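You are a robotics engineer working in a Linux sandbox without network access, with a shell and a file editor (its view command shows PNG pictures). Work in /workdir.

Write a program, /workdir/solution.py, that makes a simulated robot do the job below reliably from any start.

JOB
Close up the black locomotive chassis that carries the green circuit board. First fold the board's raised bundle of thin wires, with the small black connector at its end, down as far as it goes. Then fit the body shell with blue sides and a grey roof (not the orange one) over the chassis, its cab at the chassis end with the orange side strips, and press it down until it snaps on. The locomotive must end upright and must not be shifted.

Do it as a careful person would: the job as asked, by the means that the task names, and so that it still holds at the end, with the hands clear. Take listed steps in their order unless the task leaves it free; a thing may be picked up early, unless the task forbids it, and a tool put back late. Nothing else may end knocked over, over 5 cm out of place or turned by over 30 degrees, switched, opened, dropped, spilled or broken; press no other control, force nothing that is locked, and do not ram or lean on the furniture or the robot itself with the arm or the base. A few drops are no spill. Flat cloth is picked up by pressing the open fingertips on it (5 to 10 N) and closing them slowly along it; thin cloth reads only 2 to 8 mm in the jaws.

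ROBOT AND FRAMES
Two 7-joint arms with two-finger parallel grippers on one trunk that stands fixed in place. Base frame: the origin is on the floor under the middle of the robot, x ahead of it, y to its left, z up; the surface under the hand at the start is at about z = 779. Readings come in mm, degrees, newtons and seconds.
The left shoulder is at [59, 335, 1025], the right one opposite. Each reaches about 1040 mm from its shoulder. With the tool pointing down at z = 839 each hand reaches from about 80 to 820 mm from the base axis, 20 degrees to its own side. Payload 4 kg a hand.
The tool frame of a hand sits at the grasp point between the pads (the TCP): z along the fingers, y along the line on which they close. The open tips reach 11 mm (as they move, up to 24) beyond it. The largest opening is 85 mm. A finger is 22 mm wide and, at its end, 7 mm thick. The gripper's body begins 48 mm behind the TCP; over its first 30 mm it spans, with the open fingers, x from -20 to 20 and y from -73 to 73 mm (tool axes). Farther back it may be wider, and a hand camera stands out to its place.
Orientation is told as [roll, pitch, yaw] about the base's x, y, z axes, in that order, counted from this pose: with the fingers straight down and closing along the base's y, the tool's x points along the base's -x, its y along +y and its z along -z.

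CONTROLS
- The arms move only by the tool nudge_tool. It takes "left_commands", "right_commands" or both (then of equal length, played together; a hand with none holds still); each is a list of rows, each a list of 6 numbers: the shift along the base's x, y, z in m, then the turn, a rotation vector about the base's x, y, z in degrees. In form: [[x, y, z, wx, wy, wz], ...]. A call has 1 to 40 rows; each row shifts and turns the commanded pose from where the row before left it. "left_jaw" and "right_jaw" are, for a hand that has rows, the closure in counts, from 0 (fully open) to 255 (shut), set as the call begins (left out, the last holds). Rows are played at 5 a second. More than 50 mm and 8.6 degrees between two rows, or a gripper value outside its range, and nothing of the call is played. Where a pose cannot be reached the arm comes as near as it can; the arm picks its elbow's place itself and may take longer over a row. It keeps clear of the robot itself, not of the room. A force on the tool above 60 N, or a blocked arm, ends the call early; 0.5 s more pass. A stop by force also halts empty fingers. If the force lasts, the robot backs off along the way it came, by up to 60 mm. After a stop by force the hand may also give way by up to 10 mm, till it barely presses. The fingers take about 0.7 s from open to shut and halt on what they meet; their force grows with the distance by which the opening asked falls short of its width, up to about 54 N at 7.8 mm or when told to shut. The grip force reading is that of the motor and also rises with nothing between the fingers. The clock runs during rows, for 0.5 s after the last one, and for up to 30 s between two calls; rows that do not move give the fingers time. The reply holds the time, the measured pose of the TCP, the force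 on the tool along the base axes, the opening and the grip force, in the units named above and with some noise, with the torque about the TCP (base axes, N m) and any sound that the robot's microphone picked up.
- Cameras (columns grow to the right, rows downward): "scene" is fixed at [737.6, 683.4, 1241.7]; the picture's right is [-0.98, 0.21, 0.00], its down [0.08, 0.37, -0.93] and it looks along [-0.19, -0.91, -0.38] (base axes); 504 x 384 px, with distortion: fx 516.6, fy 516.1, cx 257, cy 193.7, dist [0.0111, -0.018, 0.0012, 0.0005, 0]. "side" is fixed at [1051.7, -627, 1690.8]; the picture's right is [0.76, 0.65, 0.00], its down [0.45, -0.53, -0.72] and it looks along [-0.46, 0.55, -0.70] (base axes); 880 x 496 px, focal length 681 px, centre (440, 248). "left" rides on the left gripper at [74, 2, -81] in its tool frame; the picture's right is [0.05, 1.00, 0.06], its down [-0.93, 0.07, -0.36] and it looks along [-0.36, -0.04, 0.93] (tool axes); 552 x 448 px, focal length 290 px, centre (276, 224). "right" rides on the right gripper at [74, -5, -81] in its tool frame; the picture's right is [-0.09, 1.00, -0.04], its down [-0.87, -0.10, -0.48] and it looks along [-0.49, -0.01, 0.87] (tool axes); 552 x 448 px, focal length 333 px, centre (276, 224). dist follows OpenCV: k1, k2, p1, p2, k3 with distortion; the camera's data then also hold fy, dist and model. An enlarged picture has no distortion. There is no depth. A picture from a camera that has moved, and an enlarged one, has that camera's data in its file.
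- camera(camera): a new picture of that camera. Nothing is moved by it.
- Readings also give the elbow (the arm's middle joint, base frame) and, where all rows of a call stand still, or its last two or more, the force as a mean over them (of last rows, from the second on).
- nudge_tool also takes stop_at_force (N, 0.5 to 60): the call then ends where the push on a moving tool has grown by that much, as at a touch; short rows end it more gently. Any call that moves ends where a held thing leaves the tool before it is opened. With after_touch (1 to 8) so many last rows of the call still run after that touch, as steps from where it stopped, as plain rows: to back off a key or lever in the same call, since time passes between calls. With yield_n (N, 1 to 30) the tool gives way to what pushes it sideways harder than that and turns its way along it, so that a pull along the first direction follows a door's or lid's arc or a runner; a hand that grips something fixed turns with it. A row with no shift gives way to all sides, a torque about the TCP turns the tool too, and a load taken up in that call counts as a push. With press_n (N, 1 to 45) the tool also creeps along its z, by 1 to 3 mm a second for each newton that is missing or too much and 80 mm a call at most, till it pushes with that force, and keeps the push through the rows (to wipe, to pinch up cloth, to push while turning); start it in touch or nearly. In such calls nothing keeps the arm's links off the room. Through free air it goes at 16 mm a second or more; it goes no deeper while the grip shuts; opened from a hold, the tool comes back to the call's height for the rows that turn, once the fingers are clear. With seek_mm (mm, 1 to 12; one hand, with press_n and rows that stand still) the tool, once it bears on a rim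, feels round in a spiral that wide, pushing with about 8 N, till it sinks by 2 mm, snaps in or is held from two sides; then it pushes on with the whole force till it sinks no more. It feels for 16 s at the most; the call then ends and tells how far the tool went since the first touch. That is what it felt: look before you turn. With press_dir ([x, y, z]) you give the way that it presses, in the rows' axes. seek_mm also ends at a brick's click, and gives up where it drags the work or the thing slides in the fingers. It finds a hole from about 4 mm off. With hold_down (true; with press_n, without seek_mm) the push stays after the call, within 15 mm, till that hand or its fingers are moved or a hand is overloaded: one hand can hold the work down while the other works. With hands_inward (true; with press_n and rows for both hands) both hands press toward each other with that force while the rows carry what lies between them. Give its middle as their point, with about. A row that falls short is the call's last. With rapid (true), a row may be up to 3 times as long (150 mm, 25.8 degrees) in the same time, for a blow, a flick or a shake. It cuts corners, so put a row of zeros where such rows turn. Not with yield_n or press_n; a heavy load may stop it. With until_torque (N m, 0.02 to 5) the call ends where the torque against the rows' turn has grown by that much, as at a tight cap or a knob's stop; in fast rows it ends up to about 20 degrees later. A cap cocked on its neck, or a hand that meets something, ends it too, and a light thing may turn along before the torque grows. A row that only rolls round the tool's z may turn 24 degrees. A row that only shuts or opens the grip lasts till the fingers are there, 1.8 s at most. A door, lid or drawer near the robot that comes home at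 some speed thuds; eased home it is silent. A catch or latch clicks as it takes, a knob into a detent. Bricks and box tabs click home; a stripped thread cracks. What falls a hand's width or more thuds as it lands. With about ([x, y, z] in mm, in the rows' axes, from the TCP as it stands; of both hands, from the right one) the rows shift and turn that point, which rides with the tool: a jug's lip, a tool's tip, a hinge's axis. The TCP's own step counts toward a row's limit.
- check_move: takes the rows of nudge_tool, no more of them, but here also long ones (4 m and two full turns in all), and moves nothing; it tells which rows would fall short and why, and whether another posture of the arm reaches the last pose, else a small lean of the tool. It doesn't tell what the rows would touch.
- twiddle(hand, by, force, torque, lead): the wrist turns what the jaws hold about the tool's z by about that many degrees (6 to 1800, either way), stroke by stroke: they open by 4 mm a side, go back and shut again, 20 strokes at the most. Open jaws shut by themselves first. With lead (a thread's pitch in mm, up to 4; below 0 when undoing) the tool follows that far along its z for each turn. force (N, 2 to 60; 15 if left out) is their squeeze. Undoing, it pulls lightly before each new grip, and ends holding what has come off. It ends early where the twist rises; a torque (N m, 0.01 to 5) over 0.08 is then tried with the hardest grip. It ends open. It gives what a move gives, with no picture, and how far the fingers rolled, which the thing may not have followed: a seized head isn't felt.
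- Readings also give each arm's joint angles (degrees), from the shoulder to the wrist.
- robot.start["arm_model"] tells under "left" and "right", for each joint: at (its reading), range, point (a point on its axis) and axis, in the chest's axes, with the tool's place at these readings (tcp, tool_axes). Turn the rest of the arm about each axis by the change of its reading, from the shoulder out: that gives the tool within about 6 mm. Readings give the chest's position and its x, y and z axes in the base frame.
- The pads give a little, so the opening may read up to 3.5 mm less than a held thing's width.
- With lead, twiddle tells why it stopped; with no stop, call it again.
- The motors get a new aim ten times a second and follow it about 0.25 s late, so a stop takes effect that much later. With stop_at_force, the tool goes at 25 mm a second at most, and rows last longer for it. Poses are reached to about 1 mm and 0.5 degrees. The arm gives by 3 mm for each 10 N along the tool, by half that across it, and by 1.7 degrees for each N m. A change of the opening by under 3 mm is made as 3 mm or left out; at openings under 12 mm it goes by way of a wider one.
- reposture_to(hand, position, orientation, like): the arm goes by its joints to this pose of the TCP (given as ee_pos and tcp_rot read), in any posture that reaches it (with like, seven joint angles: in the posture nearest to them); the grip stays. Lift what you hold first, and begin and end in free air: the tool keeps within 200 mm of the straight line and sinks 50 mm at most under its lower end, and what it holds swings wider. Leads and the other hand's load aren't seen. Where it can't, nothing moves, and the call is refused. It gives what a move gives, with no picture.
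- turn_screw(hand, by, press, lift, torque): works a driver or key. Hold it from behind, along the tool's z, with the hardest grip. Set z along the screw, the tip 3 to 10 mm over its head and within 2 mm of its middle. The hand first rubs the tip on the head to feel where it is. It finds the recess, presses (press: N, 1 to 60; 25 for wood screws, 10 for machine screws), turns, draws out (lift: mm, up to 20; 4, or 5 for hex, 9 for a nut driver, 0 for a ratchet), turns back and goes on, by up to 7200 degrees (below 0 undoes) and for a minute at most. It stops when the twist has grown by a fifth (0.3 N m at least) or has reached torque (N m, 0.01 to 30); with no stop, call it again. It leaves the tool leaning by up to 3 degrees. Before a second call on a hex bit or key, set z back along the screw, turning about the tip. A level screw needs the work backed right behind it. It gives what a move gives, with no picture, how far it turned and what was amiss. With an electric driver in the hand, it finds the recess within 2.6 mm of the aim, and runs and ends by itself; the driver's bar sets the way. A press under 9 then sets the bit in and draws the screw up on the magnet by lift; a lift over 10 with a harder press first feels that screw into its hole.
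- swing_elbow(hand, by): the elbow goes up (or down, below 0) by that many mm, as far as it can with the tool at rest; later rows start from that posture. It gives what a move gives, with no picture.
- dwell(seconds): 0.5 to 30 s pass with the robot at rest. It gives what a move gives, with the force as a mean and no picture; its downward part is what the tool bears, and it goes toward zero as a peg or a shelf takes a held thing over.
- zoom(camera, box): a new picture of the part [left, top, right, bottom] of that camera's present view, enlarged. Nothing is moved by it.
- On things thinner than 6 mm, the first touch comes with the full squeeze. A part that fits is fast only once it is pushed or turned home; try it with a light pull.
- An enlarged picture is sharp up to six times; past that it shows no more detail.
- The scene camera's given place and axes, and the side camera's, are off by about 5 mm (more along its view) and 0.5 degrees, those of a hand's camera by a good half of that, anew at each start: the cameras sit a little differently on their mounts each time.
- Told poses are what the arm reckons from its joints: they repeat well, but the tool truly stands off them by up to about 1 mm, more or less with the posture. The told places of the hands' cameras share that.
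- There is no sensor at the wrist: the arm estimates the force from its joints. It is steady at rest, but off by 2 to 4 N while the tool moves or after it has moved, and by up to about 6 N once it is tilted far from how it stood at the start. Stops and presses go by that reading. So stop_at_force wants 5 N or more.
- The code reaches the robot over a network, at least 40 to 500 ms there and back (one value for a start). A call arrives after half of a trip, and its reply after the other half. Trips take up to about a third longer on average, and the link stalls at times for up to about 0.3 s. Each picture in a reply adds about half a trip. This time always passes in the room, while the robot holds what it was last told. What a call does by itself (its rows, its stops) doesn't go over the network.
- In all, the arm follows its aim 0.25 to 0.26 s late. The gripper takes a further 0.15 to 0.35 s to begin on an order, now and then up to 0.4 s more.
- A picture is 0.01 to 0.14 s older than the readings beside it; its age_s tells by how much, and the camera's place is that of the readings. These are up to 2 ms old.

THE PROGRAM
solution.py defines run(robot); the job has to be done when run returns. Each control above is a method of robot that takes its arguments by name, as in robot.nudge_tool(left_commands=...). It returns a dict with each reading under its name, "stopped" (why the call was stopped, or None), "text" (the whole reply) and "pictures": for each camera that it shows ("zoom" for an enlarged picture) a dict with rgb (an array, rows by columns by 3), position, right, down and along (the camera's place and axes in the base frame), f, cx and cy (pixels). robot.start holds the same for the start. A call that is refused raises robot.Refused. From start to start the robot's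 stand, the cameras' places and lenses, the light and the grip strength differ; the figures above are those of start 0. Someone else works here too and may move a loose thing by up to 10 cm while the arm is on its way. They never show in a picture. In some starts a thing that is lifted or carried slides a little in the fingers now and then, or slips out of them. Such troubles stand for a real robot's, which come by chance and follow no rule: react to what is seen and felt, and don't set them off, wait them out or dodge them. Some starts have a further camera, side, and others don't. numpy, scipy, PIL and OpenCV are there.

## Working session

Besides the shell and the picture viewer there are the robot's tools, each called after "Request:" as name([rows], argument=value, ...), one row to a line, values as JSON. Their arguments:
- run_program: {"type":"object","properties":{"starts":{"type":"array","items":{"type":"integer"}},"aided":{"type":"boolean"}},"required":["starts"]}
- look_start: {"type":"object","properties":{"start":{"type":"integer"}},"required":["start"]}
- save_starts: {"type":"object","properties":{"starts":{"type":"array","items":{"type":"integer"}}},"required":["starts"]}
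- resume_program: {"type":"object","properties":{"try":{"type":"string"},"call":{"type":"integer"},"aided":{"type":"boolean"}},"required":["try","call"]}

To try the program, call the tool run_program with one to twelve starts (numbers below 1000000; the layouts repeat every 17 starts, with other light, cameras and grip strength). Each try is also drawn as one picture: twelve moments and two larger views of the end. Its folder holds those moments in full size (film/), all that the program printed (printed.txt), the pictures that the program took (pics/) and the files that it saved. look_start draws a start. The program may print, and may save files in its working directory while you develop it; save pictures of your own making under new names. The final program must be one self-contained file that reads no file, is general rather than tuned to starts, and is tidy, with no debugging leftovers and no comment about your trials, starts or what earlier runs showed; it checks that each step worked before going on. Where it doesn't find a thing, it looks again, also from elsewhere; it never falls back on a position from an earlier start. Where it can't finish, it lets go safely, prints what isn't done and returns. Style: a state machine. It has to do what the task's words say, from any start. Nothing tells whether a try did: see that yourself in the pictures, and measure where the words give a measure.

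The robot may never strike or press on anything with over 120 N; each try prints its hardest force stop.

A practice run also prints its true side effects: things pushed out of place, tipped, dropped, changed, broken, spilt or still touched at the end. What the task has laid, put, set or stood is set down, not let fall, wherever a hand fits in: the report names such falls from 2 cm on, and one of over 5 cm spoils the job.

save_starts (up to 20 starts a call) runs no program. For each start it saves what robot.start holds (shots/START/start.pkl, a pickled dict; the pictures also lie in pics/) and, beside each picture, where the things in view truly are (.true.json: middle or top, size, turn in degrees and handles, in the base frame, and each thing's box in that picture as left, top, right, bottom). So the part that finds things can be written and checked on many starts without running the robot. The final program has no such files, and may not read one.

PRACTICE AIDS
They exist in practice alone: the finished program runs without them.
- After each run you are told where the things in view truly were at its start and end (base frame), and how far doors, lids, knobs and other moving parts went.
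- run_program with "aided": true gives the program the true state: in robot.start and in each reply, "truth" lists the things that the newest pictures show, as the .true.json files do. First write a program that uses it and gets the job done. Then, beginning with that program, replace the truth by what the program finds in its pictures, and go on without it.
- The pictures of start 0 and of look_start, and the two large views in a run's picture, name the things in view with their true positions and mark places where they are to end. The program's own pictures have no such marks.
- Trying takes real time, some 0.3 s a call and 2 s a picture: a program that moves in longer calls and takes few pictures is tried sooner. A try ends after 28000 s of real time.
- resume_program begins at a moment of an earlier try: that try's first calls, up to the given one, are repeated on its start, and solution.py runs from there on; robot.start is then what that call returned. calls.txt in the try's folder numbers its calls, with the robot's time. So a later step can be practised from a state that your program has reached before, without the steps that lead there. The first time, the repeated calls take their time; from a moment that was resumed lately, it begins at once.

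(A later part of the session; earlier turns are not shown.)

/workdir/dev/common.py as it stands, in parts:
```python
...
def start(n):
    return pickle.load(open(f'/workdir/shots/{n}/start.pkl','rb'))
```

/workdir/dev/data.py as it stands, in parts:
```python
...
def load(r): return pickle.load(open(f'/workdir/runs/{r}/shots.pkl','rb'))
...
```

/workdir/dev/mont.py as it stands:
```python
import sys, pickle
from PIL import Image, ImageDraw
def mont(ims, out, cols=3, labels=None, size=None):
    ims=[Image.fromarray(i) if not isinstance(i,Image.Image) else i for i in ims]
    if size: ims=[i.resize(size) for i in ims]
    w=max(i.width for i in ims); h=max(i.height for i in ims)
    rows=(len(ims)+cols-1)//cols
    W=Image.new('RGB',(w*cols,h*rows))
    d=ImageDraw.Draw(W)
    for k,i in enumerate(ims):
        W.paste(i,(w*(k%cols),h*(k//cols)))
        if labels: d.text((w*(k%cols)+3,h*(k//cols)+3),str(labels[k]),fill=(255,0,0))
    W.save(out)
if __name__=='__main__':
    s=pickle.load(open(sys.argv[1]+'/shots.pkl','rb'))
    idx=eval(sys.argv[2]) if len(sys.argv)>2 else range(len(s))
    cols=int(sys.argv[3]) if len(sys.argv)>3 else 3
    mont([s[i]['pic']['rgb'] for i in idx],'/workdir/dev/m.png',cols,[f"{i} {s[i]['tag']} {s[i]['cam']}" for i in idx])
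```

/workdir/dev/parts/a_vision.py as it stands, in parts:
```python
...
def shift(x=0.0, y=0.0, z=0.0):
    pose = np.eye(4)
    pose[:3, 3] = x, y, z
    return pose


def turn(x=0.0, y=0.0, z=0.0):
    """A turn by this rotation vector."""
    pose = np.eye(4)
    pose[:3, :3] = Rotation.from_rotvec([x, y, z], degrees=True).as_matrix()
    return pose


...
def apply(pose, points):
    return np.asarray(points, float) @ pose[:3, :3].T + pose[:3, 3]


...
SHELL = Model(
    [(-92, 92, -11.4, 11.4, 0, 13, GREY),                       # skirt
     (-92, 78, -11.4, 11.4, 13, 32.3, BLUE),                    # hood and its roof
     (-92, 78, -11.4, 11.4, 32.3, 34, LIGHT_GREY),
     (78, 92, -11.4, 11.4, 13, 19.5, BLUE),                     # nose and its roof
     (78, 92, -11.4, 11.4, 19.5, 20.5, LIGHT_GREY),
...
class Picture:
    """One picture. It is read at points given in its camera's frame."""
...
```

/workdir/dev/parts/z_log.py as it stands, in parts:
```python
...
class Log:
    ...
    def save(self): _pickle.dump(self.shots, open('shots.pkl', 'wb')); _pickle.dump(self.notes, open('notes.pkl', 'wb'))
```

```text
truly, at the end (base frame, mm): wire harness middle [662.0, 132.0, 831.0], turned to -98.8 degrees (shut -100.0, open 0.0); locomotive chassis middle [676.0, 85.0, 810.0], turned -71.0 degrees; steel probe middle [563.0, 96.0, 773.0], turned -86.0 degrees; sound decoder middle [675.0, 88.0, 830.0], turned -71.0 degrees; blue spare shell middle [676.0, 86.0, 826.0], turned -71.0 degrees; harness socket middle [659.0, 144.0, 824.0], turned to -26.0 degrees (shut -25.0, open 90.0); motor flywheel middle [674.0, 90.0, 815.0], turned to -0.6 degrees (shut 0.0, open 360.0); front truck swivel middle [655.0, 148.0, 801.0], turned to 0.0 degrees (shut 0.0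, open 9.0); five-pin plug middle [693.0, 140.0, 828.0], turned -56.0 degrees; front truck middle [654.0, 151.0, 797.0], turned to -0.0 degrees (shut 0.0, open 4.0); headlight lead middle [717.0, 153.0, 838.0]; roller stand middle [659.0, 134.0, 780.0], turned -71.0 degrees; rear truck swivel middle [696.0, 26.0, 801.0], turned to 0.0 degrees (shut 0.0, open 9.0); roller stand middle [650.0, 163.0, 780.0], turned -71.0 degrees; rear truck leading wheelset middle [691.0, 41.0, 792.0], turned to -0.0 degrees (shut 0.0, open 360.0); rear lamp lead middle [725.0, 131.0, 833.0]
truly, parts that move: wire harness turns from -100 (shut) to 0 (open) degrees: -40 at the start, -99 to -40 on the way, -98.8 at the end; harness socket turns from -25 (shut) to 90 (open) degrees: -25 at the start, -26.6 to -25 on the way, -26 at the end; front truck swivel turns from 0 (shut) to 9 (open) degrees: -0 at the start, -0 to -0 on the way, 0 at the end; front truck turns from 0 (shut) to 4 (open) degrees: -0 at the start, -0.1 to -0 on the way, -0 at the end; rear truck swivel turns from 0 (shut) to 9 (open) degrees: -0 at the start, -0 to 0.1 on the way, 0 at the end; rear truck turns from 0 (shut) to 4 (open) degrees: 0 at the start, -0.1 to 0.1 on the way, 0 at the end; motor flywheel turns from 0 (shut) to 360 (open) degrees: 0 at the start, -0.6 to 0 on the way, -0.6 at the end; orange motor lead turns from 0 (shut) to 40 (open) degrees: 0 at the start, 0 to 0 on the way, 0 at the end
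folded True fitted True sounds snap lean 25 {'CHECK_HARNESS': 3, 'FOLD_HARNESS': 2, 'CHECK_FIT': 2}

start 29: the program ran to its end; ended at 181 s after 110 calls; force stops 0; side effects: none; picture: runs/023_start29/film.png
truly, at the start (base frame, mm): wire harness middle [641.0, 220.0, 844.0], turned to -40.0 degrees (shut -100.0, open 0.0); locomotive chassis middle [656.0, 171.0, 813.0], turned -70.0 degrees; blue spare shell middle [479.0, 83.0, 791.0], turned -66.0 degrees; steel probe middle [537.0, 140.0, 776.0], turned -50.0 degrees; harness socket middle [637.0, 232.0, 850.0], turned to -25.0 degrees (shut -25.0, open 90.0); track cleaning block middle [621.0, 521.0, 783.0], turned -65.0 degrees; red track feeder middle [519.0, 606.0, 783.0]; black track feeder middle [534.0, 610.0, 784.0]; sound decoder middle [655.0, 174.0, 833.0], turned -70.0 degrees; front truck middle [633.0, 236.0, 800.0], turned to -0.0 degrees (shut 0.0, open 4.0); five-pin plug middle [672.0, 227.0, 832.0], turned -53.0 degrees; rear truck swivel middle [677.0, 113.0, 804.0], turned to -0.0 degrees (shut 0.0, open 9.0); motor flywheel middle [655.0, 176.0, 818.0], turned to 0.0 degrees (shut 0.0, open 360.0); rear truck middle [678.0, 111.0, 800.0], turned to 0.0 degrees (shut 0.0, open 4.0); roller stand middle [629.0, 248.0, 783.0], turned -70.0 degrees; mixing cup middle [630.0, 622.0, 799.0], turned -101.0 degrees
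truly, at the end (base frame, mm): wire harness middle [642.0, 218.0, 834.0], turned to -98.6 degrees (shut -100.0, open 0.0); locomotive chassis middle [656.0, 171.0, 813.0], turned -70.0 degrees; steel probe middle [537.0, 140.0, 776.0], turned -50.0 degrees; sound decoder middle [655.0, 174.0, 833.0], turned -70.0 degrees; blue spare shell middle [656.0, 172.0, 829.0], turned -70.0 degrees; harness socket middle [638.0, 230.0, 827.0], turned to -26.7 degrees (shut -25.0, open 90.0); motor flywheel middle [655.0, 176.0, 818.0], turned to -0.0 degrees (shut 0.0, open 360.0); front truck middle [633.0, 237.0, 800.0], turned to -0.0 degrees (shut 0.0, open 4.0); five-pin plug middle [672.0, 227.0, 832.0], turned -53.0 degrees; roller stand middle [639.0, 220.0, 783.0], turned -70.0 degrees; roller stand middle [629.0, 248.0, 783.0], turned -70.0 degrees; rear truck swivel middle [677.0, 113.0, 804.0], turned to -0.1 degrees (shut 0.0, open 9.0); rear truck leading wheelset middle [672.0, 128.0, 795.0], turned to -0.0 degrees (shut 0.0, open 360.0); rear truck middle [678.0, 111.0, 800.0], turned to 0.0 degrees (shut 0.0, open 4.0); speaker lead middle [709.0, 217.0, 838.0]; third stand left roller middle [671.0, 131.0, 787.0], turned to 0.3 degrees (shut 0.0, open 360.0)
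truly, parts that move: wire harness turns from -100 (shut) to 0 (open) degrees: -40 at the start, -98.6 to -40 on the way, -98.6 at the end; harness socket turns from -25 (shut) to 90 (open) degrees: -25 at the start, -39.3 to -25 on the way, -26.7 at the end; front truck turns from 0 (shut) to 4 (open) degrees: -0 at the start, -0 to 0.1 on the way, -0 at the end; rear truck swivel turns from 0 (shut) to 9 (open) degrees: -0 at the start, -0.2 to -0 on the way, -0.1 at the end; motor flywheel turns from 0 (shut) to 360 (open) degrees: 0 at the start, 0 to 0 on the way, -0 at the end; rear truck turns from 0 (shut) to 4 (open) degrees: 0 at the start, 0 to 0.1 on the way, 0 at the end; kitchen scale tare button slides from 0 (shut) to 2 (open) mm: -0 at the start, -0 to -0 on the way, -0 at the end; throttle speed knob turns from 0 (shut) to 270 (open) degrees: 0 at the start, 0 to 0 on the way, 0 at the end
folded True fitted True sounds snap lean 25 {'CHECK_HARNESS': 3, 'FOLD_HARNESS': 2, 'CHECK_FIT': 2}

start 31: the program ran to its end; ended at 191 s after 122 calls; force stops 0; side effects: none; picture: runs/023_start31/film.png
truly, at the start (base frame, mm): wire harness middle [721.0, 26.0, 855.0], turned to -40.0 degrees (shut -100.0, open 0.0); locomotive chassis middle [726.0, -25.0, 824.0], turned -83.0 degrees; red track feeder middle [688.0, 430.0, 794.0]; blue spare shell middle [525.0, -70.0, 802.0], turned -66.0 degrees; black track feeder middle [703.0, 430.0, 795.0]; steel probe middle [635.0, 1.0, 787.0], turned -116.0 degrees; front truck swivel middle [718.0, 41.0, 815.0], turned to -0.0 degrees (shut 0.0, open 9.0); front truck middle [717.0, 44.0, 811.0], turned to -0.0 degrees (shut 0.0, open 4.0); track cleaning block middle [784.0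, 311.0, 794.0], turned -26.0 degrees; roller stand middle [716.0, 56.0, 794.0], turned -83.0 degrees; five-pin plug middle [754.0, 25.0, 843.0], turned -66.0 degrees; roller stand middle [719.0, 26.0, 794.0], turned -83.0 degrees; throttle speed knob middle [728.0, 531.0, 840.0], turned to 0.0 degrees (shut 0.0, open 270.0); sound decoder middle [725.0, -22.0, 844.0], turned -83.0 degrees; motor flywheel middle [725.0, -20.0, 829.0], turned to 0.0 degrees (shut 0.0, open 360.0); rear lamp lead middle [782.0, 10.0, 847.0]
truly, at the end (base frame, mm): wire harness middle [722.0, 25.0, 845.0], turned to -99.6 degrees (shut -100.0, open 0.0); locomotive chassis middle [726.0, -24.0, 824.0], turned -83.0 degrees; sound decoder middle [726.0, -21.0, 844.0], turned -83.0 degrees; blue spare shell middle [726.0, -23.0, 840.0], turned -83.0 degrees; steel probe middle [635.0, 1.0, 787.0], turned -116.0 degrees; motor flywheel middle [725.0, -19.0, 829.0], turned to -4.1 degrees (shut 0.0, open 360.0); front truck swivel middle [718.0, 42.0, 815.0], turned to -0.0 degrees (shut 0.0, open 9.0); five-pin plug middle [754.0, 26.0, 842.0], turned -67.0 degrees; front truck middle [718.0, 45.0, 811.0], turned to -0.0 degrees (shut 0.0, open 4.0); rear truck leading wheelset middle [731.0, -70.0, 806.0], turned to -0.3 degrees (shut 0.0, open 360.0); rear truck middle [734.0, -88.0, 811.0], turned to 0.0 degrees (shut 0.0, open 4.0); roller stand middle [720.0, 27.0, 794.0], turned -83.0 degrees; third stand left roller middle [731.0, -66.0, 798.0], turned to 18.0 degrees (shut 0.0, open 360.0); third stand right roller middle [732.0, -73.0, 798.0], turned to -16.4 degrees (shut 0.0, open 360.0); rear lamp lead middle [783.0, 10.0, 847.0]; rear truck trailing wheelset middle [735.0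, -101.0, 806.0], turned to -0.3 degrees (shut 0.0, open 360.0)
truly, parts that move: wire harness turns from -100 (shut) to 0 (open) degrees: -40 at the start, -100.2 to -40 on the way, -99.6 at the end; front truck swivel turns from 0 (shut) to 9 (open) degrees: -0 at the start, -0.3 to -0 on the way, -0 at the end; front truck turns from 0 (shut) to 4 (open) degrees: -0 at the start, -0.2 to 0.1 on the way, -0 at the end; throttle speed knob turns from 0 (shut) to 270 (open) degrees: 0 at the start, 0 to 0 on the way, 0 at the end; motor flywheel turns from 0 (shut) to 360 (open) degrees: 0 at the start, -4.2 to 0.5 on the way, -4.1 at the end; rear truck leading wheelset turns from 0 (shut) to 360 (open) degrees: 0 at the start, -0.3 to 0 on the way, -0.3 at the end; rear truck turns from 0 (shut) to 4 (open) degrees: 0 at the start, -0.2 to 0 on the way, 0 at the end; harness socket turns from -25 (shut) to 90 (open) degrees: -25 at the start, -40.3 to -23.1 on the way, -24 at the end
folded True fitted True sounds snap lean 25 {'CHECK_HARNESS': 4, 'FOLD_HARNESS': 3, 'CHECK_FIT': 2}

start 32: the program ran to its end; ended at 255 s after 117 calls; force stops 0; side effects: spare shell tipped; picture: runs/023_start32/film.png
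truly, at the start (base frame, mm): wire harness middle [629.0, 124.0, 841.0], turned to -40.0 degrees (shut -100.0, open 0.0); locomotive chassis middle [641.0, 74.0, 811.0], turned -74.0 degrees; blue spare shell middle [455.0, -12.0, 789.0], turned -72.0 degrees; steel probe middle [541.0, 26.0, 774.0], turned -88.0 degrees; sound decoder middle [640.0, 77.0, 831.0], turned -74.0 degrees; rear truck swivel middle [658.0, 15.0, 801.0], turned to -0.0 degrees (shut 0.0, open 9.0); rear coupler middle [671.0, -28.0, 798.0], turned to 0.0 degrees (shut 0.0, open 18.0); motor flywheel middle [640.0, 79.0, 815.0], turned to 0.0 degrees (shut 0.0, open 360.0); rear truck middle [659.0, 13.0, 797.0], turned to 0.0 degrees (shut 0.0, open 4.0); harness socket middle [626.0, 136.0, 848.0], turned to -25.0 degrees (shut -25.0, open 90.0); roller stand middle [662.0, 0.0, 780.0], turned -74.0 degrees; roller stand middle [654.0, 30.0, 780.0], turned -74.0 degrees; five-pin plug middle [661.0, 129.0, 829.0], turned -57.0 degrees; front truck swivel middle [622.0, 139.0, 801.0], turned to -0.0 degrees (shut 0.0, open 9.0); front truck middle [622.0, 141.0, 798.0], turned to -0.0 degrees (shut 0.0, open 4.0); boxed speaker middle [724.0, 61.0, 829.0], turned -75.0 degrees
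truly, at the end (base frame, mm): wire harness middle [629.0, 122.0, 832.0], turned to -99.3 degrees (shut -100.0, open 0.0); locomotive chassis middle [641.0, 74.0, 811.0], turned -74.0 degrees; kitchen scale middle [388.0, -617.0, 780.0], turned -87.0 degrees; kitchen scale tare button middle [304.0, -676.0, 790.0], slid to -0.0 (shut 0.0, open 2.0); soldering iron middle [685.0, -484.0, 808.0], turned 3.0 degrees
truly, parts that move: wire harness turns from -100 (shut) to 0 (open) degrees: -40 at the start, -99.3 to -40 on the way, -99.3 at the end; rear truck swivel turns from 0 (shut) to 9 (open) degrees: -0 at the start, -0 to -0 on the way, 0 at the end; rear coupler turns from 0 (shut) to 18 (open) degrees: 0 at the start, 0 to 0 on the way, 0 at the end; motor flywheel turns from 0 (shut) to 360 (open) degrees: 0 at the start, 0 to 0 on the way, 0 at the end; rear truck turns from 0 (shut) to 4 (open) degrees: 0 at the start, 0 to 0 on the way, 0 at the end; harness socket turns from -25 (shut) to 90 (open) degrees: -25 at the start, -25 to -24.3 on the way, -24.3 at the end; front truck swivel turns from 0 (shut) to 9 (open) degrees: -0 at the start, -0 to -0 on the way, 0 at the end; front truck turns from 0 (shut) to 4 (open) degrees: -0 at the start, -0 to -0 on the way, -0 at the end
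folded True fitted False sounds  lean 25 {'CHECK_HARNESS': 3, 'FOLD_HARNESS': 2, 'FIND_SHELL': 3, 'PICK_SHELL': 2}

start 33: the program ran to its end; ended at 185 s after 113 calls; force stops 0; side effects: none; picture: runs/023_start33/film.png
truly, at the start (base frame, mm): wire harness middle [626.0, 128.0, 856.0], turned to -40.0 degrees (shut -100.0, open 0.0); locomotive chassis middle [638.0, 79.0, 825.0], turned -74.0 degrees; harness socket middle [623.0, 141.0, 862.0], turned to -25.0 degrees (shut -25.0, open 90.0); front truck swivel middle [620.0, 143.0, 816.0], turned to -0.0 degrees (shut 0.0, open 9.0); front truck middle [619.0, 146.0, 812.0], turned to -0.0 degrees (shut 0.0, open 4.0); five-pin plug middle [658.0, 133.0, 843.0], turned -57.0 degrees; headlight lead middle [682.0, 145.0, 854.0]; steel probe middle [554.0, 105.0, 788.0], turned -105.0 degrees; roller stand middle [616.0, 158.0, 794.0], turned -74.0 degrees; sound decoder middle [637.0, 82.0, 845.0], turned -74.0 degrees; rear lamp lead middle [689.0, 123.0, 848.0]; motor flywheel middle [637.0, 84.0, 829.0], turned to 0.0 degrees (shut 0.0, open 360.0); speaker lead middle [694.0, 121.0, 850.0]; locomotive shell middle [698.0, 127.0, 849.0], turned -76.0 degrees; roller stand middle [624.0, 128.0, 794.0], turned -74.0 degrees; track cleaning block middle [589.0, 434.0, 795.0], turned -105.0 degrees
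truly, at the end (base frame, mm): wire harness middle [627.0, 127.0, 846.0], turned to -99.5 degrees (shut -100.0, open 0.0); locomotive chassis middle [639.0, 79.0, 825.0], turned -74.0 degrees; sound decoder middle [638.0, 82.0, 845.0], turned -74.0 degrees; blue spare shell middle [638.0, 80.0, 840.0], turned -75.0 degrees; steel probe middle [554.0, 105.0, 788.0], turned -105.0 degrees; motor flywheel middle [637.0, 84.0, 829.0], turned to 0.5 degrees (shut 0.0, open 360.0); front truck swivel middle [620.0, 143.0, 816.0], turned to 0.0 degrees (shut 0.0, open 9.0); five-pin plug middle [658.0, 133.0, 843.0], turned -58.0 degrees; front truck middle [620.0, 146.0, 812.0], turned to -0.0 degrees (shut 0.0, open 4.0); roller stand middle [624.0, 129.0, 794.0], turned -74.0 degrees; roller stand middle [616.0, 158.0, 794.0], turned -74.0 degrees; rear lamp lead middle [690.0, 123.0, 848.0]; rear truck leading wheelset middle [651.0, 35.0, 807.0], turned to 0.0 degrees (shut 0.0, open 360.0); rear truck middle [656.0, 17.0, 812.0], turned to 0.0 degrees (shut 0.0, open 4.0); speaker lead middle [695.0, 122.0, 849.0]; third stand left roller middle [650.0, 38.0, 799.0], turned to -0.3 degrees (shut 0.0, open 360.0)
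truly, parts that move: wire harness turns from -100 (shut) to 0 (open) degrees: -40 at the start, -99.5 to -40 on the way, -99.5 at the end; harness socket turns from -25 (shut) to 90 (open) degrees: -25 at the start, -25.1 to -23.4 on the way, -23.4 at the end; front truck swivel turns from 0 (shut) to 9 (open) degrees: -0 at the start, -0.1 to -0 on the way, 0 at the end; front truck turns from 0 (shut) to 4 (open) degrees: -0 at the start, -0 to 0.1 on the way, -0 at the end; motor flywheel turns from 0 (shut) to 360 (open) degrees: 0 at the start, 0 to 0.5 on the way, 0.5 at the end; rear truck swivel turns from 0 (shut) to 9 (open) degrees: -0 at the start, -0 to -0 on the way, -0 at the end; rear truck turns from 0 (shut) to 4 (open) degrees: 0 at the start, 0 to 0.1 on the way, 0 at the end; rear coupler turns from 0 (shut) to 18 (open) degrees: 0 at the start, 0 to 0 on the way, 0 at the end
folded True fitted True sounds snap lean 25 {'CHECK_HARNESS': 3, 'FOLD_HARNESS': 2, 'CHECK_FIT': 2}

start 34: the program ran to its end; ended at 154 s after 110 calls; force stops 0; side effects: none; picture: runs/023_start34/film.png
truly, at the start (base frame, mm): wire harness middle [736.0, 63.0, 849.0], turned to -40.0 degrees (shut -100.0, open 0.0); locomotive chassis middle [749.0, 14.0, 819.0], turned -72.0 degrees; blue spare shell middle [574.0, -80.0, 797.0], turned -83.0 degrees; steel probe middle [675.0, -39.0, 782.0], turned -81.0 degrees; harness socket middle [732.0, 75.0, 856.0], turned to -25.0 degrees (shut -25.0, open 90.0); sound decoder middle [749.0, 16.0, 839.0], turned -72.0 degrees
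truly, at the end (base frame, mm): wire harness middle [736.0, 61.0, 840.0], turned to -99.4 degrees (shut -100.0, open 0.0); locomotive chassis middle [749.0, 14.0, 819.0], turned -72.0 degrees; sound decoder middle [748.0, 17.0, 839.0], turned -72.0 degrees; blue spare shell middle [749.0, 15.0, 834.0], turned -73.0 degrees; steel probe middle [675.0, -39.0, 782.0], turned -81.0 degrees; harness socket middle [733.0, 73.0, 832.0], turned to -23.8 degrees (shut -25.0, open 90.0); motor flywheel middle [748.0, 19.0, 823.0], turned to 0.2 degrees (shut 0.0, open 360.0); front truck middle [728.0, 80.0, 806.0], turned to -0.0 degrees (shut 0.0, open 4.0); five-pin plug middle [767.0, 69.0, 837.0], turned -55.0 degrees; roller stand middle [734.0, 63.0, 788.0], turned -72.0 degrees; roller stand middle [724.0, 92.0, 788.0], turned -72.0 degrees; rear truck leading wheelset middle [763.0, -30.0, 800.0], turned to 0.0 degrees (shut 0.0, open 360.0); rear truck middle [769.0, -47.0, 806.0], turned to 0.0 degrees (shut 0.0, open 4.0); rear lamp lead middle [799.0, 60.0, 842.0]; third stand left roller middle [762.0, -26.0, 792.0], turned to -0.2 degrees (shut 0.0, open 360.0); speaker lead middle [805.0, 59.0, 843.0]
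truly, parts that move: wire harness turns from -100 (shut) to 0 (open) degrees: -40 at the start, -100.2 to -40 on the way, -99.4 at the end; harness socket turns from -25 (shut) to 90 (open) degrees: -25 at the start, -29.9 to -22.7 on the way, -23.8 at the end; front truck turns from 0 (shut) to 4 (open) degrees: -0 at the start, -0.1 to -0 on the way, -0 at the end; motor flywheel turns from 0 (shut) to 360 (open) degrees: 0 at the start, 0 to 0.3 on the way, 0.2 at the end; rear truck leading wheelset turns from 0 (shut) to 360 (open) degrees: 0 at the start, 0 to 0 on the way, 0 at the end; rear truck turns from 0 (shut) to 4 (open) degrees: 0 at the start, -0.1 to 0 on the way, 0 at the end; orange motor lead turns from 0 (shut) to 40 (open) degrees: 0 at the start, 0 to 0 on the way, 0 at the end; front truck swivel turns from 0 (shut) to 9 (open) degrees: -0 at the start, -0 to 0.1 on the way, 0.1 at the end
folded True fitted True sounds snap lean 25 {'CHECK_HARNESS': 3, 'FOLD_HARNESS': 2, 'CHECK_FIT': 2}
```

```bash
cd /workdir && sed 's/  */ /g' runs/023_start32/log.txt | cut -c1-170 | sed -n '/FIND_SHELL/,$p' | head -50; echo; sed 's/  */ /g' runs/023_start25/log.txt | cut -c1-130 | sed -n '/LOWER_SHELL/,/CHECK_FIT/p' | grep -v measure | head -60
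```

```text
== FIND_SHELL t 59.7 shot 17 | harness -99.3 -24.3 shell [455.0, -12.0, 789.0] -72.0 0 ch [641.0, 74.0, 811.0]
 search 0.68@[453, -12, 769] 0.68@[454, -12, 768] 0.61@[464, -22, 755] 0.31@[441, -6, 799] 0.26@[247, 159, 769]
 measure SHELL 8 [-1.63 -0.82 -1.14 -0.00 0.02 0.38]
== PICK_SHELL t 64.3 shot 20 | harness -99.3 -24.3 shell [455.0, -12.0, 789.0] -72.0 0 ch [641.0, 74.0, 811.0]
 measure SHELL 5 [ 0.45 0.59 0.55 -0.00 -0.00 0.06]
 measure SHELL 5 [ 0.03 -0.22 0.07 -0.00 -0.00 -0.10]
== SIGHT_SEAT t 88.8 shot 22 | harness -99.3 -24.3 shell [455.0, -12.0, 868.0] -72.0 0 ch [641.0, 74.0, 811.0]
 !! stopped in row 4 (left hand): the held thing left the tool; the commanded pose is now the measured one
 held False 12.4 [ 0.00 0.00 0.00 0.00 0.00 0.00] vs seat [ 12.46 150.38 43.42 0.09 0.00 1.13]
== FIND_SHELL t 92.5 shot 22 | harness -99.3 -24.3 shell [472.0, 11.0, 789.0] -72.0 0 ch [641.0, 74.0, 811.0]
 search 0.76@[471, 12, 768] 0.76@[471, 12, 768] 0.76@[471, 12, 768] 0.76@[471, 12, 769] 0.18@[385, 34, 759]
 measure SHELL 8 [-1.11 -1.57 -1.75 -0.01 0.00 -0.20]
== PICK_SHELL t 96.5 shot 25 | harness -99.3 -24.3 shell [472.0, 11.0, 789.0] -72.0 0 ch [641.0, 74.0, 811.0]
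 measure SHELL 5 [ 0.24 0.72 1.32 -0.00 -0.00 -0.12]
 measure SHELL 5 [ 0.01 -0.11 0.10 -0.00 -0.00 -0.07]
 !! stopped in row 4 (left hand): the held thing left the tool; the commanded pose is now the measured one
== FIND_SHELL t 123.0 shot 27 | harness -99.3 -24.3 shell [501.0, 12.0, 786.0] -68.0 90 ch [641.0, 74.0, 811.0]
 search 0.67@[525, 18, 763] 0.67@[527, 17, 761] 0.67@[528, 17, 760] 0.26@[329, 61, 777] 0.23@[336, 5, 781]
 measure SHELL 1 [ 0.47 -0.38 -0.01 0.00 -0.00 0.16]
 search 0.30@[140, 256, 786] 0.30@[139, -204, 776] 0.29@[147, 195, 777] 0.24@[234, -113, 789] 0.21@[356, 62, 790]
 search 0.61@[521, 17, 763] 0.61@[522, 16, 760] 0.61@[518, 18, 771] 0.33@[551, 128, 753] 0.11@[470, 14, 771]
 measure SHELL 1 [ 3.01 2.30 -0.14 -0.00 -0.00 -0.82]
 search 0.58@[529, 4, 758] 0.58@[525, 7, 762] 0.58@[521, 11, 767] 0.26@[335, 245, 776] 0.13@[445, 157, 805]
 measure SHELL 1 [ 0.26 4.72 -0.69 -0.00 -0.01 4.23]
 search 0.65@[535, 28, 757] 0.65@[534, 28, 757] 0.65@[534, 28, 757] 0.64@[534, 28, 758] 0.25@[336, -317, 785]
 measure SHELL 1 [ 2.85 2.52 -0.15 -0.00 0.00 -0.86]
 search 0.54@[80, 272, 770] 0.51@[527, 44, 760] 0.38@[122, 152, 766] 0.33@[28, 366, 796] 0.31@[192, 66, 774]
 measure SHELL 2 [-3.46 -0.85 0.99 -0.00 0.01 2.33]
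 measure SHELL 1 [ 2.79 0.47 0.23 -0.00 0.00 0.11]
 search 0.47@[75, -260, 796] 0.40@[507, 9, 775] 0.38@[98, -201, 785] 0.34@[252, 183, 784] 0.34@[221, -391, 755]
 measure SHELL 0 [ 0.00 0.00 0.00 0.00 0.00 -0.00]
 search 0.52@[519, 661, 778] 0.52@[521, 661, 776] 0.52@[494, 26, 784] 0.50@[527, 682, 765] 0.50@[527, 682, 765]
 measure SHELL 1 [ 1.79 -0.09 -0.14 -0.00 -0.00 -0.04]
 measure SHELL 1 [ 2.21 1.69 0.35 -0.00 0.00 -1.65]
 measure SHELL 1 [ 2.73 -2.92 0.35 0.00 0.00 1.72]
== WITHDRAW t 240.0 shot 55 | harness -99.3 -24.3 shell [501.0, 12.0, 786.0] -68.0 90 ch [641.0, 74.0, 811.0]
Not done: the blue shell is not snapped onto the chassis.
end | harness -99.3 -24.3 shell [501.0, 12.0, 786.0] -68.0 90 ch [641.0, 74.0, 811.0]

== LOWER_SHELL t 106.4 shot 28 | harness -99.4 -24.8 shell [747.0, -18.0, 878.0] -78.0 0 ch [796.0, -9.0, 824.0]
 held True 22.8 [ 0.89 0.25 1.56 0.01 -0.71 -0.26] vs seat [ 0.72 0.25 41.80 -0.15 -0.11 0.14]
 settled [-0.08 0.31 34.10 -0.15 -0.11 0.14]
 mv True [-0.37 0.37 11.20 -0.15 -0.11 0.14] [-0.58 1.14 -0.20]
== SEAT_SHELL t 120.4 shot 29 | harness -99.4 -24.8 shell [796.0, -9.0, 848.0] -78.0 1 ch [796.0, -9.0, 824.0]
 mv True [ 0.04 0.17 10.09 -0.15 -0.01 0.14] [-0.52 1.43 0.10]
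 !! stopped in row 5 (left hand): the force on the tool changed by as much as was asked; the commanded pose now lies on the row's 
 mv False [-0.14 0.96 7.02 -0.15 -0.31 0.14] [-0.37 1.20 1.60]
 held True 22.8 [ 0.69 -0.19 1.79 0.01 -0.97 -0.14] vs seat [-0.35 0.52 7.25 -0.14 -0.57 0.26]
 mv True [-0.09 -0.17 9.03 -0.14 -0.37 0.26] [-0.66 0.75 0.50]
 !! stopped in row 5 (left hand): the force on the tool changed by as much as was asked; the commanded pose now lies on the row's 
 mv False [-0.05 -0.35 6.99 -0.22 -0.87 0.43] [-0.98 0.71 1.40]
 held True 22.8 [ 0.67 0.23 1.20 0.02 -0.75 -0.19] vs seat [-0.08 0.07 6.40 -0.21 -0.65 0.38]
 mv True [-0.24 0.26 9.74 0.02 -0.15 0.29] [-0.37 1.20 0.70]
 !! stopped in row 5 (left hand): the force on the tool changed by as much as was asked; the commanded pose now lies on the row's 
 mv False [-0.09 0.60 6.30 0.02 -0.65 0.29] [-0.52 1.43 2.30]
 held True 22.8 [ 0.85 0.28 1.48 0.02 -0.77 -0.10] vs seat [ 0.09 0.66 6.58 0.02 -0.67 0.37]
 mv True [-0.23 0.08 9.62 0.25 -0.17 0.38] [-1.15 1.87 0.00]
 !! stopped in row 5 (left hand): the force on the tool changed by as much as was asked; the commanded pose now lies on the row's 
 mv False [-0.02 0.27 6.65 0.26 -0.47 0.38] [-1.02 0.52 2.10]
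 held True 22.8 [ 0.51 0.30 1.73 0.03 -0.92 -0.11] vs seat [-0.36 0.29 6.91 0.26 -0.62 0.37]
 mv True [-0.07 0.45 9.78 0.18 -0.32 0.34] [-1.11 0.54 -0.10]
 !! stopped in row 5 (left hand): the force on the tool changed by as much as was asked; the commanded pose now lies on the row's 
 mv False [ 0.32 1.01 6.73 0.11 -0.82 0.40] [-1.41 0.09 1.20]
 held True 22.8 [ 0.62 0.50 1.62 0.03 -0.98 -0.07] vs seat [ 0.43 1.21 6.62 0.11 -0.88 0.45]
== SIGHT_SEAT t 142.8 shot 34 | harness -99.1 -24.7 shell [795.0, -9.0, 871.0] -78.0 1 ch [796.0, -9.0, 824.0]
 held True 22.8 [ 0.23 0.41 1.49 0.04 -0.86 -0.12] vs seat [82.88 91.27 35.37 0.04 -0.66 -0.14]
== LOWER_SHELL t 149.1 shot 38 | harness -99.1 -24.7 shell [748.0, -17.0, 878.0] -78.0 1 ch [796.0, -9.0, 824.0]
 held True 22.8 [ 0.84 0.46 1.24 0.04 -0.71 -0.00] vs seat [ 0.26 0.66 41.71 -0.12 0.09 0.32]
 settled [ 0.24 0.86 33.50 -0.12 0.19 0.32]
 mv True [-0.30 1.21 11.40 -0.04 0.19 0.26] [-0.76 0.77 0.50]
== SEAT_SHELL t 163.1 shot 39 | harness -99.1 -24.7 shell [796.0, -9.0, 849.0] -78.0 1 ch [796.0, -9.0, 824.0]
 mv True [ 0.63 0.30 9.40 -0.04 0.19 0.26] [-0.31 0.98 1.20]
 mv True [ 0.33 0.34 2.15 -0.12 -0.31 -0.08] [-0.26 2.20 4.90]
 held True 22.8 [ 0.57 0.35 1.36 0.04 -0.87 -0.02] vs seat [ 0.06 0.24 2.27 -0.11 -0.47 -0.09]
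== CHECK_FIT t 171.1 shot 40 | harness -99.1 -24.7 shell [796.0, -8.0, 840.0] -79.0 0 ch [797.0, -9.0, 824.0]
```

View /workdir/runs/023_start32/film.png

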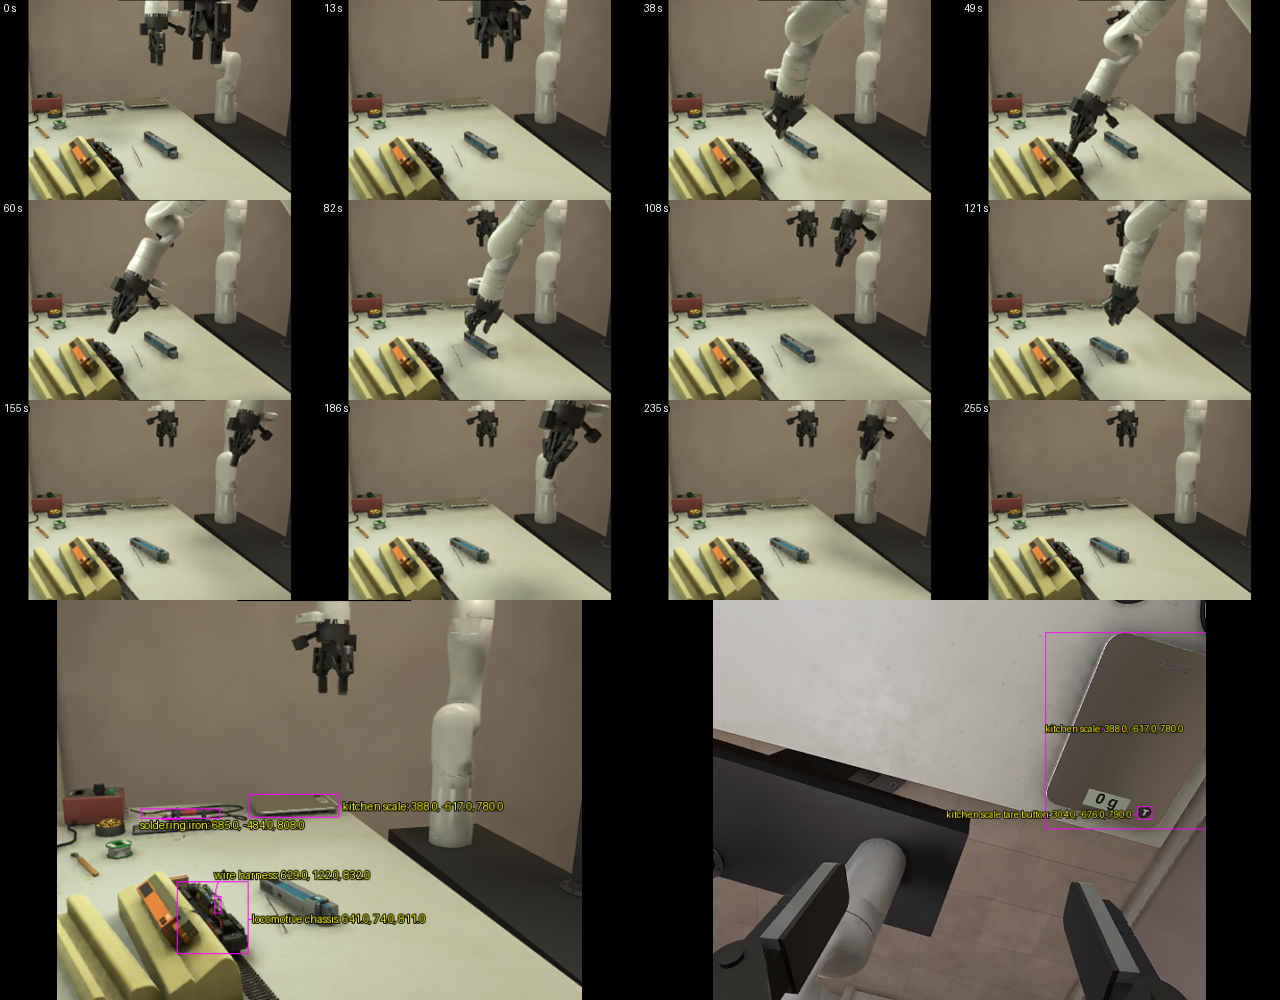

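```bash
cd /workdir && for s in 29 31 27; do echo "--- $s"; sed 's/  */ /g' runs/023_start$s/log.txt | sed -n '/== CHECK_HARNESS/,/FIND_SHELL/p' | grep -v measure | sed 's/shell \[.*//' | cut -c1-110; done; grep -n '' runs/023_start32/calls.txt | sed -n '58,72p' | cut -c1-140; cat dev/data.py; python3 -c "
import pickle; s=pickle.load(open('shots/0/start.pkl','rb')); print([j['range'] for j in s['arm_model']['left']['joints']] if 'joints' in s['arm_model']['left'] else s['arm_model']['left'])"
```

```text
--- 29
== CHECK_HARNESS t 49.6 shot 14 | harness -40.0 -25.0 
 harness angle -41.5
== FOLD_HARNESS t 55.0 shot 15 | harness -40.0 -25.0 
 mv True [52.50 -2.00 43.54] [-0.83 0.94 -0.10]
 mv True [57.29 -1.39 34.84] [-2.06 1.07 1.30]
 mv True [57.95 -1.63 24.34] [-0.56 1.69 2.20]
== CHECK_HARNESS t 64.7 shot 15 | harness -88.7 -39.3 
 harness angle -88.0
== FOLD_HARNESS t 66.3 shot 16 | harness -88.7 -39.3 
 mv True [57.96 -2.11 30.05] [-1.25 1.84 0.30]
 mv True [55.85 -1.77 21.55] [-0.91 1.61 0.40]
== CHECK_HARNESS t 74.4 shot 16 | harness -98.6 -26.6 
 harness angle -97.5
== FIND_SHELL t 76.1 shot 17 | harness -98.6 -26.6 
--- 31
== CHECK_HARNESS t 37.1 shot 14 | harness -40.0 -25.0 
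 harness angle -41.5
== FOLD_HARNESS t 42.8 shot 15 | harness -40.0 -25.0 
 mv True [52.66 -2.14 43.85] [ 0.19 -0.93 2.80]
 mv True [57.56 -2.43 35.45] [-0.32 -0.16 1.50]
 mv True [57.37 -2.31 24.65] [-0.47 -1.35 1.50]
== CHECK_HARNESS t 53.1 shot 15 | harness -89.8 -40.3 
 harness angle -89.0
== FOLD_HARNESS t 54.8 shot 16 | harness -89.8 -40.3 
 mv True [58.16 -2.09 28.76] [ 0.50 -0.87 0.90]
 mv True [56.89 -1.84 22.36] [ 0.23 -0.63 3.00]
== CHECK_HARNESS t 63.1 shot 16 | harness -95.5 -36.6 
 harness angle -94.5
== FOLD_HARNESS t 64.8 shot 17 | harness -95.5 -36.6 
 mv True [58.56 -2.11 27.09] [-0.83 -1.01 0.90]
 mv True [55.76 -1.92 21.51] [-0.99 -0.69 3.70]
== CHECK_HARNESS t 73.1 shot 17 | harness -99.7 -24.0 
 harness angle -98.0
== FIND_SHELL t 74.7 shot 18 | harness -99.7 -24.0 
--- 27
== CHECK_HARNESS t 31.2 shot 14 | harness -40.0 -25.0 
 harness angle -41.5
== FOLD_HARNESS t 35.5 shot 15 | harness -40.0 -25.0 
 mv True [52.51 -1.96 43.35] [-1.07 -0.10 -0.50]
 mv True [57.70 -1.82 34.85] [-0.81 -2.37 -1.80]
 mv True [57.28 -1.70 24.95] [-0.20 -0.67 -0.40]
== CHECK_HARNESS t 44.4 shot 15 | harness -88.4 -25.0 
 harness angle -88.0
== FOLD_HARNESS t 45.6 shot 16 | harness -88.4 -25.0 
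 mv True [57.91 -2.06 28.88] [-1.41 -2.29 0.20]
 mv True [56.33 -2.02 21.78] [-0.80 -0.60 0.30]
== CHECK_HARNESS t 52.7 shot 16 | harness -101.1 -18.6 
 harness angle -99.5
== FIND_SHELL t 54.0 shot 17 | harness -101.1 -18.6 
58:58 92.5 s nudge_tool
59:59 92.6 s check_move
60:60 96.5 s nudge_tool
61:61 96.6 s camera
62:62 108.3 s zoom
63:63 108.9 s zoom
64:64 109.2 s check_move
65:65 113.2 s nudge_tool
66:66 113.2 s zoom
67:67 114.4 s nudge_tool
68:68 116.7 s nudge_tool
69:69 116.8 s zoom
70:70 119.5 s nudge_tool
71:71 120.8 s nudge_tool
72:72 123.0 s nudge_tool
import sys,pickle,time,glob; sys.path[:0]=['/workdir/dev','/workdir/dev/parts']
exec(open('/workdir/dev/parts/a_vision.py').read()); exec(open('/workdir/dev/parts/z_log.py').read())
from mont import mont
np.set_printoptions(precision=2, suppress=True, linewidth=200, floatmode='fixed', sign=' ')
def load(r): return pickle.load(open(f'/workdir/runs/{r}/shots.pkl','rb'))
def stations(s):
    out=[]
    for x in s:
        if out and out[-1][-1]['tag']==x['tag'] and norm(np.subtract(out[-1][-1]['pic']['position'],x['pic']['position']))<1 and x['read']['time']-out[-1][-1]['read']['time']<3.5: out[-1].append(x)
        else: out.append([x])
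    return out
def render(p,model,pose):
    v,u=np.mgrid[:p.size[1],:p.size[0]]; pts=np.dstack([(u-p.centre[0])/p.focal,(v-p.centre[1])/p.focal,np.ones(u.shape)])
    I=inv(pose); b,_=model.cast(I[:3,3],apply(I,pts)); return b
def overlay(rgb,b):
    e=(b!=np.roll(b,1,0))|(b!=np.roll(b,1,1)); o=(255*(rgb/255)**0.7).astype(np.uint8); o[e]=(o[e]*0.4+np.array([255,0,255])*0.6); return o
def untone(t):
    M=np.array([[1/3,1/3,1/3],[2,-2,0],[-.75,-.75,1.5]]); return np.clip(np.exp(t@inv(M).T)-20,0,255).astype(np.uint8)
def pair(p,model,pose,step=0.6):
    pts=apply(pose@shift(z=15),grid((round(135/step),round(70/step)),step)); I=inv(pose)
    b,_=model.cast(I[:3,3],apply(I,pts),step<0.5)
    return (255*(np.vstack([untone(p.sample(pts,step)),untone(model.tones[b])])/255)**0.7).astype(np.uint8)
{'at': [-15.16, 25.82, -46.11, 79.16, 18.38, 82.63, 149.66], 'range': [[-175.0, 175.0], [-126.0, 126.0], [-175.0, 175.0], [2.0, 145.0], [-175.0, 175.0], [-117.0, 117.0], [-175.0, 175.0]], 'point': [[60.0, 330.0, -128.4], [58.6, 335.2, 0.0], [145.4, 365.3, 189.4], [231.0, 383.9, 380.7], [406.5, 274.1, 356.2], [497.1, 220.8, 342.7], [497.0, 220.4, 175.3]], 'axis': [[0.0, 0.0, -1.0], [-0.2615, 0.9652, 0.0], [0.4204, 0.1139, 0.9002], [0.4448, 0.8388, -0.3139], [0.8557, -0.5015, -0.1274], [0.5055, 0.8628, -0.0012], [0.0003, -0.0015, -1.0]], 'slides': [False, False, False, False, False, False, False], 'tcp': [497.1, 220.2, 33.2], 'tool_axes': [[-1.0, 0.0003, -0.0003], [0.0003, 1.0, -0.0015], [0.0003, -0.0015, -1.0]]}
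```

```bash
cd /workdir/dev && cat mont.py && cat > t11.py <<'E'
exec(open('data.py').read())
import copy
def placed(m,pose):
    o=copy.copy(m); o.corners=np.sort(apply(pose,m.corners),axis=1); o.landmarks=np.c_[apply(pose,m.landmarks[:,:3]),m.landmarks[:,3]]; return o
LY={s:placed(SHELL,shift(0,17*s,15.2)@turn(x=90*s)) for s in (1,-1)}
ims=[]
for run,rng in (('023_start32',range(27,40)),('010_start6',range(19,25))):
    S=load(run)
    for i in rng:
        x=S[i]; t=x['truth']['blue spare shell']; p=Picture(x['pic'])
        print(run,i,x['tag'],x['cam'],x['box'],t['centre'],t['yaw'],t['tilt'],p.camera[:3,3])
        if (run,i) in (('023_start32',27),('023_start32',28),('023_start32',29)) or run[1]=='1' and len(ims)<6: ims.append(x['pic']['rgb'])
from PIL import Image
Image.fromarray(np.vstack([np.hstack([cv2.resize(i,(440,357)) for i in ims[k:k+3]]) for k in (0,3)])).save('v.png')
E
python3 t11.py
```

```text
import sys, pickle
from PIL import Image, ImageDraw
def mont(ims, out, cols=3, labels=None, size=None):
    ims=[Image.fromarray(i) if not isinstance(i,Image.Image) else i for i in ims]
    if size: ims=[i.resize(size) for i in ims]
    w=max(i.width for i in ims); h=max(i.height for i in ims)
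    rows=(len(ims)+cols-1)//cols
    W=Image.new('RGB',(w*cols,h*rows))
    d=ImageDraw.Draw(W)
    for k,i in enumerate(ims):
        W.paste(i,(w*(k%cols),h*(k//cols)))
        if labels: d.text((w*(k%cols)+3,h*(k//cols)+3),str(labels[k]),fill=(255,0,0))
    W.save(out)
if __name__=='__main__':
    s=pickle.load(open(sys.argv[1]+'/shots.pkl','rb'))
    idx=eval(sys.argv[2]) if len(sys.argv)>2 else range(len(s))
    cols=int(sys.argv[3]) if len(sys.argv)>3 else 3
    mont([s[i]['pic']['rgb'] for i in idx],'/workdir/dev/m.png',cols,[f"{i} {s[i]['tag']} {s[i]['cam']}" for i in idx])
023_start32 27 FIND_SHELL left None [501.0, 12.0, 786.0] -68.0 90 [  240.60    11.70  1125.80]
023_start32 28 FIND_SHELL zoom [183, 130, 391, 298] [501.0, 12.0, 786.0] -68.0 90 [  240.70    11.60  1125.80]
023_start32 29 FIND_SHELL zoom [209, 200, 301, 275] [501.0, 12.0, 786.0] -68.0 90 [  240.70    11.60  1125.80]
023_start32 30 FIND_SHELL left None [501.0, 12.0, 786.0] -68.0 90 [  110.90    11.80  1126.20]
023_start32 31 FIND_SHELL left None [501.0, 12.0, 786.0] -68.0 90 [  371.10    11.70  1126.20]
023_start32 32 FIND_SHELL zoom [153, 28, 408, 235] [501.0, 12.0, 786.0] -68.0 90 [  370.90    11.60  1126.30]
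023_start32 33 FIND_SHELL zoom [187, 117, 283, 195] [501.0, 12.0, 786.0] -68.0 90 [  370.90    11.60  1126.30]
023_start32 34 FIND_SHELL left None [501.0, 12.0, 786.0] -68.0 90 [  241.50   231.40  1126.10]
023_start32 35 FIND_SHELL zoom [38, 142, 240, 307] [501.0, 12.0, 786.0] -68.0 90 [  241.60   231.30  1126.20]
023_start32 36 FIND_SHELL zoom [55, 209, 147, 284] [501.0, 12.0, 786.0] -68.0 90 [  241.60   231.40  1126.20]
023_start32 37 FIND_SHELL left None [501.0, 12.0, 786.0] -68.0 90 [ 240.70 -208.50 1125.90]
023_start32 38 FIND_SHELL zoom [331, 125, 537, 292] [501.0, 12.0, 786.0] -68.0 90 [ 240.80 -208.40 1126.10]
023_start32 39 FIND_SHELL zoom [355, 195, 447, 270] [501.0, 12.0, 786.0] -68.0 90 [ 240.80 -208.40 1126.10]
010_start6 19 pregrip left None [631.0, -91.0, 795.0] -40.0 90 [734.50 -53.40 919.60]
010_start6 20 pregrip zoom [239, 16, 552, 271] [631.0, -91.0, 795.0] -40.0 90 [734.50 -53.40 919.70]
010_start6 21 grip zoom [287, 104, 552, 319] [631.0, -91.0, 795.0] -40.0 90 [738.10 -53.20 918.60]
010_start6 22 lift left None [631.0, -91.0, 795.0] -40.0 90 [ 623.00  -78.60 1010.50]
010_start6 23 lift zoom [215, 105, 352, 216] [631.0, -91.0, 795.0] -40.0 90 [ 623.00  -78.60 1010.50]
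010_start6 24 lift zoom [226, 175, 350, 276] [631.0, -91.0, 795.0] -40.0 90 [ 623.00  -78.60 1010.50]
```

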